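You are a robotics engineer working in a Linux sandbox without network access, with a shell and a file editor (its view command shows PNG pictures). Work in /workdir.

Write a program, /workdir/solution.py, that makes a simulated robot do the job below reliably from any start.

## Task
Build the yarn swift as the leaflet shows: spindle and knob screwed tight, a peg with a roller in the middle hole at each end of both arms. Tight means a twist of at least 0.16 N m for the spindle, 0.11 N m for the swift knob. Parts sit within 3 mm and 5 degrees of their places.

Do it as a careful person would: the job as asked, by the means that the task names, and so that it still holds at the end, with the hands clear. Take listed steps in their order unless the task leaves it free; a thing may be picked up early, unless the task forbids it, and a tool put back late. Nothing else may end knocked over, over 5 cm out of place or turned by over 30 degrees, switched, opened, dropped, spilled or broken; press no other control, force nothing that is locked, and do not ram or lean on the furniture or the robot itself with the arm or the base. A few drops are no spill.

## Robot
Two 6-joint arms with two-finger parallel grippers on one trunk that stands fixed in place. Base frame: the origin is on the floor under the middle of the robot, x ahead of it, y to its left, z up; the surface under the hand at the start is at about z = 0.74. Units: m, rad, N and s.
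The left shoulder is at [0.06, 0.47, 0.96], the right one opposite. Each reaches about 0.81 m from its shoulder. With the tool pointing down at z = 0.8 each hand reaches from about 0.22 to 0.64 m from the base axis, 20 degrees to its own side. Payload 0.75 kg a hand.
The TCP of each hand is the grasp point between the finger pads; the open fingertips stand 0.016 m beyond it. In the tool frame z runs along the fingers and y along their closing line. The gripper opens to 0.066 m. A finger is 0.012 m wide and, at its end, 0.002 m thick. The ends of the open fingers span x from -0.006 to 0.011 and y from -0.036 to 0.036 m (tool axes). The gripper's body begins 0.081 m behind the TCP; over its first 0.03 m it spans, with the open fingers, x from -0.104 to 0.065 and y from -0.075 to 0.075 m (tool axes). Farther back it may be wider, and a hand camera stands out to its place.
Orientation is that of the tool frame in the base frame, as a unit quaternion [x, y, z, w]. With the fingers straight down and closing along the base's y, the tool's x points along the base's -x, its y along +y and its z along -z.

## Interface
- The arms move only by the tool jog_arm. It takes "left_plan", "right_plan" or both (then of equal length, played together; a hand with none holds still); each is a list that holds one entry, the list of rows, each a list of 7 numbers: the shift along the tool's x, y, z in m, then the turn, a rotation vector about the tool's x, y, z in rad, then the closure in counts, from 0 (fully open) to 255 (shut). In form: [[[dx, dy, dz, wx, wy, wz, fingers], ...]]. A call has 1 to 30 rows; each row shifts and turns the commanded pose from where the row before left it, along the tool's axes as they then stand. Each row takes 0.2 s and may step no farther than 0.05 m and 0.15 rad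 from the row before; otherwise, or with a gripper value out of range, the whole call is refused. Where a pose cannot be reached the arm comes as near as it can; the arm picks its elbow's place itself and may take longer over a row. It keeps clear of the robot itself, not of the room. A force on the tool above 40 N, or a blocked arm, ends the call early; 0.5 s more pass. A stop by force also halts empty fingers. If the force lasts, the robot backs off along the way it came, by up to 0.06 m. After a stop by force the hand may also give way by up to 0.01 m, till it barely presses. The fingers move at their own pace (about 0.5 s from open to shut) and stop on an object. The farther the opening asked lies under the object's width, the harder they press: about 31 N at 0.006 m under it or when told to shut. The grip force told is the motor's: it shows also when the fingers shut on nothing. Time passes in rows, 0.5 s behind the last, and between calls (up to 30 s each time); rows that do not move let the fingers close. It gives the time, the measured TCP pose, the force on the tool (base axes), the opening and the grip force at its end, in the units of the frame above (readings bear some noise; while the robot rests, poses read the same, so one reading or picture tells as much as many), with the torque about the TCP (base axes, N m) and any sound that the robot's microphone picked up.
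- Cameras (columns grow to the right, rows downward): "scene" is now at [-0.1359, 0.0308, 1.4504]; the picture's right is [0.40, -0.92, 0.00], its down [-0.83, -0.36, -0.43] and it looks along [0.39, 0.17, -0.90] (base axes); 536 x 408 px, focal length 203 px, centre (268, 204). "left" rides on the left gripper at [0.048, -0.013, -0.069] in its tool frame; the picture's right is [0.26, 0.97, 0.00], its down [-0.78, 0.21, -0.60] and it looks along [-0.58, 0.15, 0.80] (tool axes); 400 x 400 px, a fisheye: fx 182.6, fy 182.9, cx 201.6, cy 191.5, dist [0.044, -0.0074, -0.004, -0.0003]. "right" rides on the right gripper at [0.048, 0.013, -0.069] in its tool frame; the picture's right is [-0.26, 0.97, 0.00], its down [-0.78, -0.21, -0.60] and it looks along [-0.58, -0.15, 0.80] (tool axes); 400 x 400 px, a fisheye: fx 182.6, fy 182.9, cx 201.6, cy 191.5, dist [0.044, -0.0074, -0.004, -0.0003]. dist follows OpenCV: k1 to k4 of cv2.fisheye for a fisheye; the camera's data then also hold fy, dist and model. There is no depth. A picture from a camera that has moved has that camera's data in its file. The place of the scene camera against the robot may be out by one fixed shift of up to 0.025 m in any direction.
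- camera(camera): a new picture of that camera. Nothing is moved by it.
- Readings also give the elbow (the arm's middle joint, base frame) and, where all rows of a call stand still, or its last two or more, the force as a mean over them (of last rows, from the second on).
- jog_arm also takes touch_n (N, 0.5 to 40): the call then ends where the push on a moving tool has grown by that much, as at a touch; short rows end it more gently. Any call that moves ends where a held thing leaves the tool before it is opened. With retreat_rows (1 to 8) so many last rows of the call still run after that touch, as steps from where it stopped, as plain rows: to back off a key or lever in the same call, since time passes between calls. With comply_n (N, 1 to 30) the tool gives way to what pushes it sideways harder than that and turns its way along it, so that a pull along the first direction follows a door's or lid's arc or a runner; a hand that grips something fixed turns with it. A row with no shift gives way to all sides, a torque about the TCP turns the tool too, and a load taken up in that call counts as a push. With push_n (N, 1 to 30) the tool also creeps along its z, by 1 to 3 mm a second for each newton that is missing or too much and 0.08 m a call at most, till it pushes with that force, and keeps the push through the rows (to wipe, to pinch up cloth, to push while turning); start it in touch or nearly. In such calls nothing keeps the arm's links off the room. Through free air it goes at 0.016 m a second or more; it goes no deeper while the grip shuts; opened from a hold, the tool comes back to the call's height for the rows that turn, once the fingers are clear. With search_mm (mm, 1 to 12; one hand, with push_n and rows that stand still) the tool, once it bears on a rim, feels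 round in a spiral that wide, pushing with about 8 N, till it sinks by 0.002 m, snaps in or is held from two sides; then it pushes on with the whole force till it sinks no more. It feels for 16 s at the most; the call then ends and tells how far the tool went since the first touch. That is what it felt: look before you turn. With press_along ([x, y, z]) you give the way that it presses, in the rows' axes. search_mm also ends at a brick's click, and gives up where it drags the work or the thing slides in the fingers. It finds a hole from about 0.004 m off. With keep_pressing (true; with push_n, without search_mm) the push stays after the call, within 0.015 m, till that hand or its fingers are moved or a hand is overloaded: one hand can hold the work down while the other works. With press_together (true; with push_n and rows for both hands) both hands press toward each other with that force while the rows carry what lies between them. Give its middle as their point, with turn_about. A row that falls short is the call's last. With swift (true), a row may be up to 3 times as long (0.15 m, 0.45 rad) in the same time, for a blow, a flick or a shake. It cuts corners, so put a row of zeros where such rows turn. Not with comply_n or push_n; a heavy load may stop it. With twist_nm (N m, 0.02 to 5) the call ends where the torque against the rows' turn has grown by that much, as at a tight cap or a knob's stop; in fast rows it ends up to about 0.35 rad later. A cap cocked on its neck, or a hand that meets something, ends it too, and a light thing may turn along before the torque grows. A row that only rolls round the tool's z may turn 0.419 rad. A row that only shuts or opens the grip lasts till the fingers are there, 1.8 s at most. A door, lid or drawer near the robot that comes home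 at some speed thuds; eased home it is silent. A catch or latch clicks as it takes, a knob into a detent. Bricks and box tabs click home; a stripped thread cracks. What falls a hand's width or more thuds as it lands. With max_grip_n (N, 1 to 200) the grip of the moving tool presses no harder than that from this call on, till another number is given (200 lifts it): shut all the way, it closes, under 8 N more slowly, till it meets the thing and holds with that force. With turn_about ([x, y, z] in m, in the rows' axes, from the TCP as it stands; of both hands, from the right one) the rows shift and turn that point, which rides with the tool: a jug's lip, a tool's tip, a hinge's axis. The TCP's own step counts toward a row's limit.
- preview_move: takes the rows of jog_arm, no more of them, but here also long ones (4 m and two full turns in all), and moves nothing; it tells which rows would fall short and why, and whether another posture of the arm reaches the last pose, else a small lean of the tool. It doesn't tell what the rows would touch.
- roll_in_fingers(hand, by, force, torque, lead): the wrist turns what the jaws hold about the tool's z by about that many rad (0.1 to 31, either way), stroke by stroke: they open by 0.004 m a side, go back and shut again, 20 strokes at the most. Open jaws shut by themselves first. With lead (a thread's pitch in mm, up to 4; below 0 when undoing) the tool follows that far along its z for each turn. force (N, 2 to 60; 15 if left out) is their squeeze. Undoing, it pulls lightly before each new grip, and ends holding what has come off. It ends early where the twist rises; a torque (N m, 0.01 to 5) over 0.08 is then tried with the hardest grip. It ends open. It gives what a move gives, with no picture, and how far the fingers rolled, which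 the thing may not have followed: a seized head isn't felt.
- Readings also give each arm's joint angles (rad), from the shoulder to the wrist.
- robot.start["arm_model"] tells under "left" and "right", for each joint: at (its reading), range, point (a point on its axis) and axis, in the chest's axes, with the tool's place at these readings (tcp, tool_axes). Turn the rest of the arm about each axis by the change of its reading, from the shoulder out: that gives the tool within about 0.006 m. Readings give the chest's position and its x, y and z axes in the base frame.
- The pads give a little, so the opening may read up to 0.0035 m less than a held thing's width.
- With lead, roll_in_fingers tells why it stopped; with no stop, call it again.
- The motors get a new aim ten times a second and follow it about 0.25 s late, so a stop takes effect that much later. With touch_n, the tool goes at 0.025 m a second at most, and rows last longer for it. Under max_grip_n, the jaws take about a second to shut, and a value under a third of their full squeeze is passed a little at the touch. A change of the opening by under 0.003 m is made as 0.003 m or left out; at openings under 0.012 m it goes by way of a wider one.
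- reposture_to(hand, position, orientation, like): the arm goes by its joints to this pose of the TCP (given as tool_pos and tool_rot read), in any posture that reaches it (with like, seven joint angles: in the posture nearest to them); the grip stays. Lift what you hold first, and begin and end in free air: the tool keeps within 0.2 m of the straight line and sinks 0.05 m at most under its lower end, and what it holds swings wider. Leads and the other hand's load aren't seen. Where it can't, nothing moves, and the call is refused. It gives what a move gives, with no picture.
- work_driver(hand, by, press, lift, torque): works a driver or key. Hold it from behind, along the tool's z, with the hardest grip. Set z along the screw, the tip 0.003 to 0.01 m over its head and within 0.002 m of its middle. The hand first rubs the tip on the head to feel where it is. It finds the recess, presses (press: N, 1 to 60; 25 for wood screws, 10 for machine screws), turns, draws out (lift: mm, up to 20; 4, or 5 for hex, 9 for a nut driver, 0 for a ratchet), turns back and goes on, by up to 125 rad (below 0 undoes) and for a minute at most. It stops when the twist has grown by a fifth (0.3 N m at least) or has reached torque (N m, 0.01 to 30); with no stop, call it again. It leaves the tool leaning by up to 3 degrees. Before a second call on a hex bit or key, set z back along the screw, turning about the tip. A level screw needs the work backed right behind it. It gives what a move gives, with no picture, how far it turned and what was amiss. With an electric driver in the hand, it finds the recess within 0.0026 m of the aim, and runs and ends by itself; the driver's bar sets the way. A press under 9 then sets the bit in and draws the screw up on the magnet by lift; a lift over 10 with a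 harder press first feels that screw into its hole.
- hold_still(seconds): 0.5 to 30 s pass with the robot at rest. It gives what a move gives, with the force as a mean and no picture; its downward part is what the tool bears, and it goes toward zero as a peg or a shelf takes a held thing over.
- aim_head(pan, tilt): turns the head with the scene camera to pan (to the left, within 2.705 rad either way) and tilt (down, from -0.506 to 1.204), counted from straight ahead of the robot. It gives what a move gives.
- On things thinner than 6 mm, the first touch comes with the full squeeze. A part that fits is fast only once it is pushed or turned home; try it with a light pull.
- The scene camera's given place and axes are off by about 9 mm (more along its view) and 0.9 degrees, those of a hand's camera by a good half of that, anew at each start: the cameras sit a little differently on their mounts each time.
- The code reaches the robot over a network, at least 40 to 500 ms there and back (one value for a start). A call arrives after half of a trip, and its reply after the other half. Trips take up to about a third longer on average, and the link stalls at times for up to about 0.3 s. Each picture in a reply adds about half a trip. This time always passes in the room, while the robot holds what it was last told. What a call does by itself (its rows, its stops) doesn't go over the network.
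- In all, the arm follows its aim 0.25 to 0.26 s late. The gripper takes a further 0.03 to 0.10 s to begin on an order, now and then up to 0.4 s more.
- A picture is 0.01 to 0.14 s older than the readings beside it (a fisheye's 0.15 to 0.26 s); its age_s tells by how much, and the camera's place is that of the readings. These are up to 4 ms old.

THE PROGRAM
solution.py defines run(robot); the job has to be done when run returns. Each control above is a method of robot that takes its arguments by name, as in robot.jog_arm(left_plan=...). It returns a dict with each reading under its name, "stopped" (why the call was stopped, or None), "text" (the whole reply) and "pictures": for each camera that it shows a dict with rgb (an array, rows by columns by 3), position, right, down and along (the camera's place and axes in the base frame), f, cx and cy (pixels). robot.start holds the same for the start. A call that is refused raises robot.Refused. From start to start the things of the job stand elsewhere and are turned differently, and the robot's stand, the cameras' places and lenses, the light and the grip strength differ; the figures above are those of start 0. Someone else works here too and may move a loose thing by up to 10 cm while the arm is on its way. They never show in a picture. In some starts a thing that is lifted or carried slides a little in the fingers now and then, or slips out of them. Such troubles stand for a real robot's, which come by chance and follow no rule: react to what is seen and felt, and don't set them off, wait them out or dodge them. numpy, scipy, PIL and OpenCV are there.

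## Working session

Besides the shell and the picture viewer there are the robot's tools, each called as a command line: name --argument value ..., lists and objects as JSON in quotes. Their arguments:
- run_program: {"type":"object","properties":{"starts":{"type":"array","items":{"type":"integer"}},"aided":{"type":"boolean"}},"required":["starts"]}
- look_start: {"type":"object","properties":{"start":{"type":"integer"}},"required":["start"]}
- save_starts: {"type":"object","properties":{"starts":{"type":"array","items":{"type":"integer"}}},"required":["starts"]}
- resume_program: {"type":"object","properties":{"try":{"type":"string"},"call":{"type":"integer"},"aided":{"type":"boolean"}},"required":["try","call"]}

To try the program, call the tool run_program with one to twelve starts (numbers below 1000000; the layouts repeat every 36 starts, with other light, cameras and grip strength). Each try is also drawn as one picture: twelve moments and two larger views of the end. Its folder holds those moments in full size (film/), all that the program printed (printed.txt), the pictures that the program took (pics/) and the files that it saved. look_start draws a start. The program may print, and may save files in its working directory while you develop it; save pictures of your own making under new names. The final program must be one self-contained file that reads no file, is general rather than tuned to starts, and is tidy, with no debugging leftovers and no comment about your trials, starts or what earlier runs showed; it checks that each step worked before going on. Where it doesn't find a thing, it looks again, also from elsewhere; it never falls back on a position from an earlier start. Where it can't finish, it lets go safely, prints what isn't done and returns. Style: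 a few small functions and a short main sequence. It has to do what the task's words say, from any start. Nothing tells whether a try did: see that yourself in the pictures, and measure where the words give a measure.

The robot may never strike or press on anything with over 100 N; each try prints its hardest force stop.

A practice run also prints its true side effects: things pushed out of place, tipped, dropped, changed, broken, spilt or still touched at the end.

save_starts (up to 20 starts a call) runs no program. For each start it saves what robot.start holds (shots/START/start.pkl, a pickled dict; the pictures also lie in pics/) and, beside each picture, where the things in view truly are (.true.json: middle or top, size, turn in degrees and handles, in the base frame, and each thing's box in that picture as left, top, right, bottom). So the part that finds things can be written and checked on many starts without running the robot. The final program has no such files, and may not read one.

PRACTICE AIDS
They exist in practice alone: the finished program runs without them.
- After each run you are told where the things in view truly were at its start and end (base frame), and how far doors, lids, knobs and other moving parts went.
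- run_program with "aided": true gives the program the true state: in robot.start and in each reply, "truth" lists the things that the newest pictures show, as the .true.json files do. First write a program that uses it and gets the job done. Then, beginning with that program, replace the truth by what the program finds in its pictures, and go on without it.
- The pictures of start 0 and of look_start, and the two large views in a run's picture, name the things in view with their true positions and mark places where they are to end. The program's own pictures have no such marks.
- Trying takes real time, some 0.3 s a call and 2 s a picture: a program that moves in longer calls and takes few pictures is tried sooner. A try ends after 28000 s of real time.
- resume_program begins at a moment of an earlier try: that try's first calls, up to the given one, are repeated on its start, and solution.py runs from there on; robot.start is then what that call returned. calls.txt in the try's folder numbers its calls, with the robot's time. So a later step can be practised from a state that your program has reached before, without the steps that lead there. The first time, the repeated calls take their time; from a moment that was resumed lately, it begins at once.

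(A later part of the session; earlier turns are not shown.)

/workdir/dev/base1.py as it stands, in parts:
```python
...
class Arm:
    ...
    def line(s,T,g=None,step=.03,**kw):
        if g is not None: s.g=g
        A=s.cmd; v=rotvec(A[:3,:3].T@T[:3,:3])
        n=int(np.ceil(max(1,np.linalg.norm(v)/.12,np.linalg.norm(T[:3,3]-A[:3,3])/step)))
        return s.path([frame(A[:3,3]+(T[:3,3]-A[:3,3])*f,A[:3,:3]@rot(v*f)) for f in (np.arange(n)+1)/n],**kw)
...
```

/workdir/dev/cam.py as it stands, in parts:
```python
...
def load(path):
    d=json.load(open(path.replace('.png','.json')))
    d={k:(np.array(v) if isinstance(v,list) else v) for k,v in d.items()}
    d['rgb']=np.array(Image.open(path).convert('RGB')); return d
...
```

```bash
cd /workdir; cat dev/core0.py
```

```text
import numpy as np, cv2
from scipy.spatial import ConvexHull
from scipy.spatial.transform import Rotation
np.set_printoptions(precision=4,suppress=True,linewidth=170)
MM=1e-3; DEG=np.pi/180; TABLE=.74; inv=np.linalg.inv
def rot(v): return Rotation.from_rotvec(v).as_matrix()
def rotvec(R): return Rotation.from_matrix(R).as_rotvec()
def frame(p=(0,0,0),R=None):
    T=np.eye(4); T[:3,3]=p
    if R is not None: T[:3,:3]=R
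    return T
def rz(a): c,s=np.cos(a),np.sin(a); return np.array([[c,-s,0],[s,c,0],[0,0,1.]])
def ry(a): c,s=np.cos(a),np.sin(a); return np.array([[c,0,s],[0,1.,0],[-s,0,c]])
def apply(T,P): return P@T[:3,:3].T+T[:3,3]
def unit(v): return v/(np.linalg.norm(v,axis=-1,keepdims=True)+1e-12)
COL=dict(table=(1,1,1),walnut=(.80,.54,.42),pale=(1.62,1.15,.70),red=(1.25,.52,.33),black=(.42,.38,.35),white=(1.7,1.45,1.27),green=(.5,.95,.42),yellow=(1.8,1.35,.25),brass=(1.2,.8,.2),steel=(1.3,1.15,1.05),thread=(.85,.75,.68),peg=(1.6,1.1,.65),rack=(1.3,.8,.45),knob=(.8,.54,.42),finger=(.3,.27,.25),plate=(.65,.55,.5))
class Solid:
    def __init__(s,V,col,dark=1.,step=1.5):
        s.V=V=np.array(V,float)*MM; s.name=col; s.dark=dark; s.colour=np.array(COL[col])*dark
        h=ConvexHull(V); s.planes=np.unique(h.equations.round(7),axis=0)
        s.centre=V.mean(0); s.radius=np.linalg.norm(V-s.centre,axis=1).max()
        N=h.equations[:,:3]; rows=[]; ab=[]
        for i,nb in enumerate(h.neighbors):
            for k,j in enumerate(nb):
                if j>i and N[i]@N[j]<.9995:
                    a,b=np.delete(h.simplices[i],k); d=V[b]-V[a]; L=np.linalg.norm(d)
                    if L<.3*MM: continue
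                    n=int(np.ceil(L/(step*MM)))
                    for f in (np.arange(n)+.5)/n: rows.append([V[a]+f*d,d/n,N[i],N[j]]); ab.append((a,b,f))
        s.edges=np.array(rows).reshape(-1,4,3); s.ab=np.array(ab).reshape(-1,3)
def box(x0,x1,y0,y1,z0,z1,col,**k): return Solid([(x,y,z) for x in(x0,x1) for y in(y0,y1) for z in(z0,z1)],col,**k)
def lathe(profile,col,x=0,**k):
    a=np.arange(32)*np.pi/16
    return Solid([(x+d/2*np.cos(t)*1.003,d/2*np.sin(t)*1.003,z) for d,z in profile for t in a],col,**k)
def rod(d,z0,z1,col,**k): return lathe([(d,z0),(d,z1)],col,**k)
def hole(d,z,col,x=0): return rod(d,z-.05,z+.05,col,x=x,dark=.35)
class Thing:
    def __init__(s,name,solids,pose=None): s.name=name; s.solids=solids; s.pose=np.eye(4) if pose is None else pose
class View:
    def __init__(s,c):
        s.c=c; s.img=cv2.GaussianBlur(c['rgb'].astype(np.float32),(0,0),.6)
        U,_,Vt=np.linalg.svd(np.array([c['right'],c['down'],c['along']]).T)
        s.read=frame(c['position'],U@Vt); s.pose=s.read.copy()
        s.f=np.array([c['f'],c.get('fy',c['f'])]); s.mid=np.array([c['cx'],c['cy']])
        s.ang=np.linspace(0,1.45,1000)
        s.rad=s.ang*np.polyval([*c['dist'][::-1],1],s.ang**2) if 'dist' in c else np.tan(s.ang)
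        s.gain=np.median(s.img[40:140,150:260].reshape(-1,3),0)
    def pix(s,P):
        r=np.hypot(P[...,0],P[...,1])+1e-12
        return s.mid+s.f*P[...,:2]*(np.interp(np.arctan2(r,P[...,2]),s.ang,s.rad)/r)[...,None]
    def project(s,P): return s.pix((P-s.pose[:3,3])@s.pose[:3,:3])
    def rays(s,uv):
        x=(uv-s.mid)/s.f; r=np.linalg.norm(x,axis=-1,keepdims=True)+1e-12; t=np.interp(r,s.rad,s.ang)
        return np.concatenate([np.sin(t)*x/r,np.cos(t)],-1)@s.pose[:3,:3].T
    def sample(s,uv): return cv2.remap(s.img,uv.astype(np.float32),None,cv2.INTER_LINEAR,borderMode=cv2.BORDER_REPLICATE)
    def inside(s,uv):
        ok=np.all((uv>5)&(uv<np.array(s.img.shape[1::-1])-6),-1)
        return ok&(np.linalg.norm(uv-s.mid,axis=-1)<190) if 'dist' in s.c else ok
def cast(eye,dirs,things):
    depth=np.where(dirs[:,2]<-.01,(TABLE-eye[2])/np.minimum(dirs[:,2],-.01),9.); n=len(dirs)
    colour=np.ones((n,3)); owner=np.full(n,-1); nz=np.ones(n); sid=np.zeros(n,int)
    for i,t in enumerate(things):
        R=t.pose[:3,:3]; o=(eye-t.pose[:3,3])@R; Dl=dirs@R
        for k,s in enumerate(t.solids):
            c=s.centre-o; along=Dl@c
            idx=np.flatnonzero((c@c-along**2<s.radius**2)&(along>-s.radius))
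            if not len(idx): continue
            den=Dl[idx]@s.planes[:,:3].T; tt=-(s.planes[:,:3]@o+s.planes[:,3])/(den+1e-15)
            enter=np.where(den<0,tt,-9); face=enter.argmax(1); enter=enter.max(1)
            ok=(enter<np.where(den>=0,tt,9).min(1))&(enter<depth[idx])&(enter>0)
            idx=idx[ok]; depth[idx]=enter[ok]; owner[idx]=i; sid[idx]=k; colour[idx]=s.colour; nz[idx]=s.planes[face[ok],:3]@R[2]
    return depth,owner,colour*(.65+.35*np.clip(nz,-.5,1))[:,None],sid,nz
def outline(view,things,which,hide=()):
    eye=view.pose[:3,3]; out=[]
    for i in which:
        t=things[i]; o=apply(inv(t.pose),eye)
        for k,s in enumerate(t.solids):
            p,d,n1,n2=s.edges.transpose(1,0,2)
            f1,f2=((o-p)*n1).sum(1)>0,((o-p)*n2).sum(1)>0
            j=np.flatnonzero((f1!=f2)|(f1&((n1*n2).sum(1)<.8)))
            out.append(np.c_[p[j],apply(t.pose,p[j]),d[j]@t.pose[:3,:3].T,np.full(len(j),i),np.full(len(j),k),j])
    E=np.vstack(out); uv=view.project(E[:,3:6]); tan=view.project(E[:,3:6]+E[:,6:9])-uv
    L=np.linalg.norm(tan,axis=1)
    keep=view.inside(uv)&(np.diff(np.floor(np.cumsum(np.minimum(L,2))/2),prepend=0)>0)
    E,uv,tan=E[keep],uv[keep],tan[keep]; n=unit(tan[:,::-1]*[-1,1])
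    dep,own,col,_,_=cast(eye,view.rays(np.vstack([uv,uv+1.2*n,uv-1.2*n,uv+2.5*n,uv-2.5*n])),things)
    dep,own,col=dep.reshape(5,-1),own.reshape(5,-1),col.reshape(5,-1,3)
    mean=(col[1]+col[2])/2; con=(col[1]-col[2])/mean
    keep=(dep[0]>np.linalg.norm(E[:,3:6]-eye,axis=1)-.7*MM)&(np.linalg.norm(con@METRIC,axis=1)>.15)&~np.isin(own,hide).any(0)
    keep&=(own[1]==E[:,9])|(own[2]==E[:,9])
    return dict(local=E[keep,:3],P=E[keep,3:6],who=E[keep,9].astype(int),sid=E[keep,10].astype(int),j=E[keep,11].astype(int),uv=uv[keep],n=n[keep],mean=mean[keep],con=con[keep])
METRIC=np.eye(3)-.5/3
def match(view,e,uv,reach):
    s=np.arange(-reach-1.5,reach+1.6,.5)
    prof=view.sample(uv[:,None]+s[None,:,None]*e['n'][:,None])/view.gain
    g=(prof[:,4:]-prof[:,:-4])/e['mean'][:,None]@METRIC; s=s[2:-2]
    c=e['con']@METRIC; size=np.linalg.norm(c,axis=1)
    resp=(g*unit(c)[:,None]).sum(2); cos=resp/(np.linalg.norm(g,axis=2)+1e-6)
    peak=(resp[:,1:-1]>=resp[:,:-2])&(resp[:,1:-1]>resp[:,2:])
    good=np.minimum(resp/(.5*size[:,None]),1).clip(0)*cos.clip(0)**2
    score=good[:,1:-1]*peak*np.exp(-.5*(s[1:-1]/reach)**2)*(1+.1*resp[:,1:-1].clip(0,2))
    k=score.argmax(1)+1; r=np.arange(len(k)); a,b,cc=resp[r,k-1],resp[r,k],resp[r,k+1]
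    off=s[k]+.25*((a-cc)/np.minimum(a-2*b+cc,-1e-6)).clip(-1,1)
    w=good[r,k]*(score.max(1)>.15)
    return uv+off[:,None]*e['n'],w,np.minimum(size/.4,1)
def jac(view,P,n):
    uv=view.project(P)
    return np.stack([((view.project(P+d)-uv)*n).sum(1)/1e-5 for d in np.eye(3)*1e-5],1)
def nudge(T,x): return frame(T[:3,3]+x[:3],rot(x[3:])@T[:3,:3])
def draw(view,e,hit=None,w=None,k=4,gamma=.7):
    im=cv2.resize((np.clip(view.c['rgb']/255.,0,1)**gamma*255).astype(np.uint8),None,fx=k,fy=k,interpolation=cv2.INTER_CUBIC)
    for i,p in enumerate(e['uv']):
        ok=w is None or (w[i]>0 and abs((hit[i]-p)@e['n'][i])<.8)
        cv2.circle(im,tuple(np.round((p+.5)*k-.5).astype(int)),1,(0,255,0) if ok else (255,0,0),-1)
    return im
```

```bash
cd /workdir; cat dev/finger.py; cat dev/parts0.py; diff solution.py dev/base1.py
```

```text
import sys; sys.path.insert(0,'dev')
from core0 import *
from cam import load,readlog
from PIL import Image
import pickle
def mount(h):
    s=1 if h=='left' else -1
    U,_,Vt=np.linalg.svd(np.array([[.2564*s,.9666,0],[-.7752,.2057*s,-.5973],[-.5773,.153*s,.802]]).T)
    return frame([.0459,-.0137,-.0696] if s>0 else [.048,.012,-.069],U@Vt)
def fingers(p,w):
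    x0,x1,z0,t,xa,xb,T,yt,yr,gs,Ta=p
    return [Solid([(x,s*(w*500*(1+gs/100)+y),z) for x,y,z in [(x0,yt,z0),(x1,yt,z0),(x0,yt+t,z0),(x1,yt+t,z0),(xa,yr,-50),(xb,yr,-50),(xa,Ta,-50),(xb,T,-50)]],'finger',step=1) for s in (-1,1)]
OFF=frame([0,0,-5])
def edges(v,th):
    e=outline(v,[th],[0]); 
    k=(e['local'][:,2]>np.where(e['local'][:,0]>.005,-.015,-.045))&(np.linalg.norm(e['con'],axis=1)>1)
    e={a:b[k] for a,b in e.items()}
    e['con']=np.sign(e['con'])*1.1; e['mean'][:]=.65
    return e
S=np.diag(1/np.array([3*MM]*3+[.4*DEG]*3)**2)
def fitmount(vs,ths,M0,first=True):
    v=vs[0]
    if first:
        e=edges(v,ths[0]); best=None
        G=np.stack(np.meshgrid(*[np.arange(-9,9.1,1.2)*MM]*3),-1).reshape(-1,3)
        uv=v.project(e['P'][None,::3]-G[:,None]); n=e['n'][::3]*np.sign(e['con'][::3,:1])
        L=lambda u: np.log(v.sample(u).mean(2)+8)
        sc=(L(uv+1.5*n)-L(uv-1.5*n)).clip(-.5,.6).mean(1); v.pose=nudge(v.pose,np.r_[G[sc.argmax()],0,0,0])
    for reach in ((4,3,2,2) if first else (2,2)):
        es=[]
        for u,th in zip(vs,ths):
            u.pose=v.pose; e=edges(u,th); e['hit'],e['w'],_=match(u,e,e['uv'],reach); es.append(e)
        e={k:np.concatenate([x[k] for x in es]) for k in es[0]}; hit,w=e['hit'],e['w']
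        for it in range(3):
            r=((hit-v.project(e['P']))*e['n']).sum(1); J=jac(v,e['P'],e['n']); J=-np.c_[J,np.cross(e['P']-v.pose[:3,3],J)]
            W=w/(1+(r/(.2*reach))**2)/.5**2
            x=np.r_[v.pose[:3,3]-M0[:3,3],rotvec(v.pose[:3,:3]@M0[:3,:3].T)]
            v.pose=nudge(v.pose,np.linalg.solve(J.T*W@J+S,J.T*W@r-S@x))
    r=((hit-v.project(e['P']))*e['n']).sum(1)
    return es,w,r,J,W,x
def views(d):
    out=[];last=None
    for n,kw,r in readlog(d):
        if n=='camera':
            h=kw['camera']; v=View(r['pictures'][h]); v.h=h; v.r=last; v.w=last.get(h+'_grip_width'); out.append(v)
        elif 'left_tool_pos' in r: last=r
    return out
if __name__=='__main__':
    groups=[]
    for s in range(36):
        for h in('left','right'):
            if s in (0,2,3,6): vs=[v for v in views(f'runs/007_start{s}') if v.h==h][:4]
            else:
                v=View(load(f'shots/{s}/pics/000_{h}.png')); v.h=h; v.w=.066; vs=[v]
            vs[0].pose=OFF@mount(h); groups.append(vs)
    p=np.array([-1,9,14,1,-13,26,16,-1.,0,0,16]); p0=p.copy(); n=len(p)
    from functools import lru_cache
    for rnd in range(8):
        @lru_cache(None)
        def model(w):
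            th=Thing('f',fingers(p,w),OFF); th.dV=[[ (b.V-a.V)*10 for a,b in zip(th.solids,fingers(p+d*.1,w))] for d in np.eye(n)]; return th
        H=np.diag([1e-2]*(n-2)+[1,1]); g=H@(p0-p); X=[];rs=[]
        for vs in groups:
            ths=[model(v.w) for v in vs]
            es,w,r,J,W,x=fitmount(vs,ths,OFF@mount(vs[0].h),rnd in(0,2,4)); Ks=[]
            for e,th in zip(es,ths):
                J3=jac(vs[0],e['P'],e['n']); K=np.zeros((len(J3),n))
                for k in(0,1):
                    m=e['sid']==k; a,b,f=th.solids[k].ab[e['j'][m]].T; a=a.astype(int);b=b.astype(int)
                    for q in range(n): K[m,q]=(J3[m]*(th.dV[q][k][a]*(1-f[:,None])+th.dV[q][k][b]*f[:,None])).sum(1)
                Ks.append(K)
            K=np.vstack(Ks); A=inv(J.T*W@J+S); B=K.T*W@J
            H+=K.T*W@K-B@A@B.T; g+=K.T*W@r-B@A@(J.T*W@r-S@x); X.append(x); rs.append((np.mean((w>0)&(abs(r)<.7)),np.median(abs(r))))
            for v,e in zip(vs,es): v.e=(e,e['hit'],e['w'])
        p=p+np.linalg.solve(H,g); X=np.array(X)
        print(p,np.mean(rs,0),np.min(rs,0),rs[0])
    for k in(0,1): print(X[k::2].mean(0)*1000,X[k::2].std(0)*1000)
    print(np.sqrt(np.diag(inv(H)))); print(X[[0,1,4,5,6,7,12,13]]*1000)
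    pickle.dump({(i//2,vs[0].h):inv(OFF)@vs[0].pose for i,vs in enumerate(groups)},open('dev/mounts.pkl','wb'))
    ims=[draw(v,*v.e,k=3)[330:960,150:1050] for v in groups[4]]
    Image.fromarray(np.vstack([np.hstack(ims[:2]),np.hstack(ims[2:])])).save('view/a.png')
import sys; sys.path.insert(0,'dev')
from core0 import *
from finger import views,mount
import pickle
from PIL import Image
DIM=dict(notch=29.,bore=10.6,p1=130.,p2=155.,p3=180.,pbore=10.6,sbore=11.,tbore=11.,gbore=11.,rbore=11.5,waist=22.,flange=4.,t0=8.,c0=18.,c1=32.,shaft=10.,s1=90.,t1=7.,rackl=230.,rackw=45.,rackh=22.,r0=-90.,kch=3.,peg=10.,W=28.,basebore=10.)
def bar(L,col,up,d,bore):
    h=L/2;n=d['notch']/2;w=d['W']/2
    if up: S=[box(-h,h,-w,w,0,10,col),box(-h,-n,-w,w,10,20,col),box(n,h,-w,w,10,20,col),hole(bore,10,col)]
    else: S=[box(-h,h,-w,w,10,20,col),box(-h,-n,-w,w,0,10,col),box(n,h,-w,w,0,10,col),hole(bore,20,col)]
    if L>300: S+=[hole(d['pbore'],20,col,x=s*d[k]) for s in(-1,1) for k in('p1','p2','p3')]
    return S
def models(d):
    f=d['flange']
    return {'swift base':bar(260,'walnut',1,d,d['basebore']),'cross foot':bar(260,'walnut',0,d,d['bore']),'pale arm':bar(390,'pale',1,d,d['bore']),'red arm':bar(390,'red',0,d,d['bore']),
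    'riser sleeve':[rod(26,0,20,'black'),hole(d['sbore'],20,'black')],'thrust washer':[rod(44,0,8,'white'),hole(d['tbore'],8,'white')],'top washer':[rod(26,0,8,'green'),hole(d['gbore'],8,'green')],
    'yarn roller':[rod(32,0,f,'yellow'),rod(d['waist'],f,50-f,'yellow'),rod(32,50-f,50,'yellow'),hole(d['rbore'],50,'yellow')],
    'wooden peg':[rod(d['peg'],0,85,'peg')],'swift knob':[lathe([(34,0),(34,20-d['kch']),(34-2*d['kch'],20)],'knob')],
    'spindle':[rod(d['t0'],0,d['c0'],'thread'),rod(28,d['c0'],d['c1'],'brass'),rod(d['shaft'],d['c1'],d['s1'],'steel'),rod(d['t1'],d['s1'],102,'thread')],
    'peg block':[box(-d['rackl']/2,d['rackl']/2,-d['rackw']/2,d['rackw']/2,0,d['rackh'],'rack'),hole(9,d['rackh'],'rack',x=d['r0'])]}
def fingers(w):
    y=w*500; S=[]
    for s in(-1,1):
        S.append(Solid([(x,s*(y+t),z) for x,t,z in [(-1.4,0,16.9),(8.6,0,16.9),(-1.4,1.5,16.9),(8.6,1.5,16.9),(-29,7.7,-60),(23.4,7.7,-60),(-29,20,-60),(23.4,36,-60)]],'finger',step=1))
        S.append(Solid([(x,s*(y+t),z) for x,z in [(15,-30),(33,-50),(33,-75),(0,-75)] for t in(5,45)],'finger',step=50))
    return S
allt=pickle.load(open('dev/allt.pkl','rb'))
def world(s,M):
    out=[]; pegs=[t for t in allt[s] if t['name']=='wooden peg']
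    for t in allt[s]:
        if t['name']=='spindle':
            R=rz(t['yaw']*DEG)@np.array([[1,0,0],[0,np.cos(t['tilt']*DEG),-np.sin(t['tilt']*DEG)],[0,np.sin(t['tilt']*DEG),np.cos(t['tilt']*DEG)]])
            T=frame(t['centre']-R[:,2]*.051,R)
        else: T=frame([*t['centre'][:2],t['foot_top_z'][0]],rz(t['yaw']*DEG))
        out.append(Thing(t['name'],M[t['name']],T))
    pegs.sort(key=lambda t:-t['centre'][1]); out.append(Thing('peg block',M['peg block'],frame([*pegs[1]['centre'][:2],.74],rz(pegs[1]['yaw']*DEG))))
    K={0:(.2,-.085),2:(.238,-.257),3:(.26,-.06),6:(.251,-.217)}
    if s in K: out.append(Thing('swift knob',M['swift knob'],frame([*K[s],.74])))
    return out
PLATE=Thing('plate',[box(-240,180,-600,600,780,830,'plate',step=500)])
def score(v,e,uv,h=1.5):
    g=(v.sample(uv+h*e['n'])-v.sample(uv-h*e['n']))/v.gain/e['mean']@METRIC; c=e['con']@METRIC
    size=np.linalg.norm(c,axis=1); resp=(g*unit(c)).sum(-1)
    return (np.clip(resp/(.6*size),0,1)*(resp/(np.linalg.norm(g,axis=-1)+1e-6))**2)@np.minimum(size,1)/np.minimum(size,1).sum()
def fitcam(v,things,which,M,coarse=True):
    def allthings(): return things+[PLATE,Thing('hand',fingers(v.w),v.pose@inv(M))]
    hide=[len(things),len(things)+1]
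    if coarse:
      for span,step in((7,.7),(1.2,.3)):
        e=outline(v,allthings(),which,hide); k=max(1,len(e['P'])//200); e={a:b[::k] for a,b in e.items()}
        g=np.arange(-span,span+.01,step)*DEG; G=np.stack(np.meshgrid(g,g,g),-1).reshape(-1,3)
        tcp=(v.pose@inv(M))[:3,3]; Rs=rot(G)
        P=np.einsum('nk,gkj->gnj',e['P']-tcp,Rs)+tcp
        sc=score(v,e,v.project(P),3 if span>3 else 1.5); i=sc.argmax(); v.pose=frame(tcp)@frame(R=Rs[i])@frame(-tcp)@v.pose
    for reach in((7,6,5,4,3,2,2) if coarse else (3,2)):
        e=outline(v,allthings(),which,hide); hit,w,c=match(v,e,e['uv'],reach)
        for it in range(3):
            r=((hit-v.project(e['P']))*e['n']).sum(1); J=jac(v,e['P'],e['n']); J=-np.c_[J,np.cross(e['P']-v.pose[:3,3],J)]
            W=w*c/(1+(r/(.25*reach))**2)/.5**2
            v.pose=nudge(v.pose,np.linalg.solve(J.T*W@J+np.eye(6)*1e4,J.T*W@r))
    r=((hit-v.project(e['P']))*e['n']).sum(1); e.update(hit=hit,w=w,W=W,r=r,J=J); v.e=e
    return np.mean((w>0)&(abs(r)<1))
if __name__=='__main__':
    mounts=pickle.load(open('dev/mounts.pkl','rb')); M=models(DIM); out={}
    for s in(0,2,3,6):
        th=world(s,M); vs=views(f'runs/007_start{s}')+(views('runs/006_start0') if s==0 else [])
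        which=[i for i,t in enumerate(th) if t.name not in('spindle','peg block')]
        for i,v in enumerate(vs):
            Mt=mounts[s,v.h]; tool=v.read@inv(mount(v.h)); v.pose=tool@Mt
            v.gain=np.median(v.sample(v.project(np.stack(np.meshgrid(np.arange(.25,.6,.02),np.arange(-.3,.8,.02),[.74]),-1).reshape(1,-1,3)))[0][(lambda u:v.inside(u)&(u[:,1]<150))(v.project(np.stack(np.meshgrid(np.arange(.25,.6,.02),np.arange(-.3,.8,.02),[.74]),-1).reshape(-1,3)))],0)
            q=fitcam(v,th,which,Mt); T=v.pose@inv(Mt)
            print(s,i,v.h,np.round(np.delete(v.r[v.h+'_joint angles'],2),2),round(q,2),len(v.e['r']),np.round((T[:3,3]-tool[:3,3])*1000,1),np.round(rotvec(T[:3,:3]@tool[:3,:3].T)/DEG,1))
            v.q=q
        out[s]=vs
    pickle.dump(out,open('dev/fitted.pkl','wb'))
73,94d72
< def run(robot):
<     t0=time.time()
<     robot=Logged(robot)
<     L=Arm(robot,'left'); Q=Arm(robot,'right')
<     Q.go(tool('right',[0.33,-0.33,0.97]))
<     L.go(tool('left',[0.36,0.42,0.90],0))
<     for g in (0,75,145,210):
<         L.g=g; L.path([L.cmd]*3); L.look()
<     L.g=0
<     for yaw in (60,120,150,60,0,-60,-120,-160,-60):
<         L.go(tool('left',[0.36,0.42,0.90],yaw)); L.look()
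<     for p,yaw,tilt in [([.3,.25,.87],20,0),([.45,.2,.87],50,0),([.5,.12,.88],60,0),([.5,.12,.88],60,25),([.5,.12,.88],-30,35),([.5,.45,.82],0,0),([.5,.65,.83],-30,0),([.33,.68,.84],0,0),([.33,.68,1.0],0,0),([.4,.45,.95],0,-25),([.4,.45,.88],0,30),([.4,.45,.88],90,30)]:
<         if p[2]<.86: L.line(frame([0,0,.02])@L.cmd)
<         L.go(tool('left',p,yaw,tilt)); L.look()
<     L.go(tool('left',[0.36,0.5,0.95],0))
<     Q.go(tool('right',[0.34,-0.15,0.90],30))
<     for g in (0,75,145,210):
<         Q.g=g; Q.path([Q.cmd]*3); Q.look()
<     Q.g=0
<     for p,yaw,tilt in [([.34,-.15,.9],120,0),([.34,-.15,.9],-60,0),([.3,-.3,.88],60,0),([.3,0,.88],0,0),([.45,-.1,.88],0,0),([.45,-.1,.9],30,25),([.4,.1,.88],50,30),([.4,.1,.88],140,30)]:
<         Q.go(tool('right',p,yaw,tilt)); Q.look()
<     print('time',t0,time.time())
```

View /workdir/runs/007_start0/film.png

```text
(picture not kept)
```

```bash
cd /workdir; ls pics view start0/pics shots/0 shots/0/pics; cat shots/0/pics/000_scene.true.json | head -c 6000; cat dev/stats.py; nproc; free -m
```

```text
pics:

shots/0:
pics
start.pkl

shots/0/pics:
000_left.json
000_left.png
000_left.true.json
000_right.json
000_right.png
000_right.true.json
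000_scene.json
000_scene.png
000_scene.true.json

start0/pics:
000_left.json
000_left.png
000_right.json
000_right.png
000_scene.json
000_scene.png

view:
a.png
all0.png
all1.png
all2.png
left.png
right.png
{"time_s": 0.0, "things": [{"name": "swift base", "centre": [0.488, 0.389, 0.75], "size": [0.26, 0.028, 0.02], "yaw": 161.0, "tilt": 0, "foot_top_z": [0.74, 0.76], "box": [228, 110, 272, 147]}, {"name": "cross foot", "centre": [0.429, 0.539, 0.75], "size": [0.26, 0.028, 0.02], "yaw": -8.0, "tilt": 0, "foot_top_z": [0.74, 0.76], "box": [194, 107, 235, 149]}, {"name": "riser sleeve", "centre": [0.276, 0.362, 0.75], "size": [0.026, 0.026, 0.02], "yaw": -16.0, "tilt": 0, "foot_top_z": [0.74, 0.76], "box": [231, 161, 238, 169]}, {"name": "thrust washer", "centre": [0.237, 0.238, 0.744], "size": [0.044, 0.044, 0.008], "yaw": -136.0, "tilt": 0, "foot_top_z": [0.74, 0.748], "box": [253, 178, 264, 187]}, {"name": "pale arm", "centre": [0.458, 0.647, 0.75], "size": [0.39, 0.028, 0.02], "yaw": -5.0, "tilt": 0, "foot_top_z": [0.74, 0.76], "box": [169, 89, 225, 147]}, {"name": "red arm", "centre": [0.42, 0.776, 0.75], "size": [0.39, 0.028, 0.02], "yaw": 171.0, "tilt": 0, "foot_top_z": [0.74, 0.76], "box": [144, 88, 201, 139]}, {"name": "top washer", "centre": [0.506, 0.222, 0.744], "size": [0.026, 0.026, 0.008], "yaw": 160.0, "tilt": 0, "foot_top_z": [0.74, 0.748]}, {"name": "wooden peg", "centre": [0.562, -0.017, 0.786], "size": [0.01, 0.01, 0.085], "yaw": -105.0, "tilt": 0, "foot_top_z": [0.744, 0.829]}, {"name": "yarn roller", "centre": [0.253, 0.155, 0.765], "size": [0.032, 0.032, 0.05], "yaw": -132.0, "tilt": 0, "foot_top_z": [0.74, 0.79], "box": [275, 177, 284, 191]}, {"name": "wooden peg", "centre": [0.55, -0.06, 0.786], "size": [0.01, 0.01, 0.085], "yaw": -105.0, "tilt": 0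, "foot_top_z": [0.744, 0.829]}, {"name": "yarn roller", "centre": [0.266, 0.085, 0.765], "size": [0.032, 0.032, 0.05], "yaw": -78.0, "tilt": 0, "foot_top_z": [0.74, 0.79], "box": [293, 181, 303, 195]}, {"name": "wooden peg", "centre": [0.538, -0.103, 0.786], "size": [0.01, 0.01, 0.085], "yaw": -105.0, "tilt": 0, "foot_top_z": [0.744, 0.829], "box": [361, 139, 370, 153]}, {"name": "yarn roller", "centre": [0.268, -0.064, 0.765], "size": [0.032, 0.032, 0.05], "yaw": -75.0, "tilt": 0, "foot_top_z": [0.74, 0.79], "box": [330, 194, 342, 208]}, {"name": "wooden peg", "centre": [0.526, -0.147, 0.786], "size": [0.01, 0.01, 0.085], "yaw": -105.0, "tilt": 0, "foot_top_z": [0.744, 0.829], "box": [371, 145, 381, 158]}, {"name": "yarn roller", "centre": [0.306, -0.125, 0.765], "size": [0.032, 0.032, 0.05], "yaw": 14.0, "tilt": 0, "foot_top_z": [0.74, 0.79], "box": [348, 192, 362, 205]}, {"name": "spindle", "centre": [0.455, 0.045, 0.751], "size": [0.028, 0.028, 0.102], "yaw": -1.0, "tilt": 98, "foot_top_z": [0.724, 0.778], "box": [310, 151, 333, 161]}]}import json,pickle,numpy as np,collections
from PIL import Image
allt={}
for s in range(36):
    th={}
    for c in ['scene','left','right']:
        d=json.load(open(f'shots/{s}/pics/000_{c}.true.json'))
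        for t in d['things']:
            th[(t['name'],tuple(t['centre']))]=t
    allt[s]=list(th.values())
pickle.dump(allt,open('dev/allt.pkl','wb'))
by=collections.defaultdict(list)
for s,ts in allt.items():
    for t in ts: by[t['name']].append(t)
for n,ts in by.items():
    c=np.array([t['centre'] for t in ts])
    print(n,len(ts),c.min(0),c.max(0),set(tuple(t['size']) for t in ts),set(t['tilt'] for t in ts), set(k for t in ts for k in t))
for s in range(36):
    st=pickle.load(open(f'shots/{s}/start.pkl','rb'))
    print(s,[ (t['name'].split()[0],t['centre'][:2],t['yaw']) for t in allt[s] if t['name'] in('swift base','cross foot','pale arm','red arm','spindle')], st['chest position'], st['head pan, tilt'])
for k in range(3):
    W=Image.new('RGB',(536*3,408*4))
    for i in range(12):
        W.paste(Image.open(f'shots/{k*12+i}/pics/000_scene.png'),(536*(i%3),408*(i//3)))
    W.save(f'view/all{k}.png')
2
               total        used        free      shared  buff/cache   available
Mem:            3984         290        3453          13         460        3694
Swap:              0           0           0
```

```bash
cd /workdir; cat > dev/maps.py <<'E'
import pickle,numpy as np,cv2,sys
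from PIL import Image
allt=pickle.load(open('dev/allt.pkl','rb'))
C={'swift base':(90,50,30),'cross foot':(140,90,60),'pale arm':(240,210,150),'red arm':(200,60,40),'riser sleeve':(0,0,0),'thrust washer':(255,255,255),'top washer':(0,160,0),'wooden peg':(255,160,90),'yarn roller':(255,230,0),'spindle':(200,0,200),'swift knob':(120,60,0)}
S=330
def px(x,y): return (int((0.98-y)*S),int((0.85-x)*S))
def one(s):
    im=np.full((int(.85*S),int(1.6*S),3),(130,160,200),np.uint8)
    cv2.rectangle(im,px(.18,.6),px(0,-.6),(80,80,80),-1)
    for y in(.47,-.47):
        cv2.circle(im,px(.06,y),int(.58*S),(100,130,170),1); cv2.circle(im,px(.06,y),4,(0,0,0),-1)
    for t in allt[s]:
        x,y=t['centre'][:2];c=C.get(t['name'],(50,50,50));a=np.radians(t['yaw'])
        if t['size'][0]>.1:
            d=np.array([np.cos(a),np.sin(a)])*t['size'][0]/2; cv2.line(im,px(x-d[0],y-d[1]),px(x+d[0],y+d[1]),c,int(.026*S))
        elif t['name']=='spindle' and t['tilt']>45:
            d=np.array([np.sin(a),-np.cos(a)])*.051; cv2.line(im,px(x-d[0],y-d[1]),px(x+d[0],y+d[1]),c,3); cv2.circle(im,px(x-d[0]/2,y-d[1]/2),4,c,-1)
        else: cv2.circle(im,px(x,y),max(2,int(t['size'][0]/2*S)),c,-1)
    cv2.putText(im,str(s),(5,20),0,.7,(0,0,0),2); cv2.rectangle(im,(0,0),im.shape[1::-1],(0,0,0),1)
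    return im
k=int(sys.argv[1])
Image.fromarray(np.vstack([np.hstack([one(k*18+r*3+c) for c in range(3)]) for r in range(6)])).save(f'view/map{k}.png')
E
python3 dev/maps.py 0; python3 dev/maps.py 1
```

```text
(no output)
```

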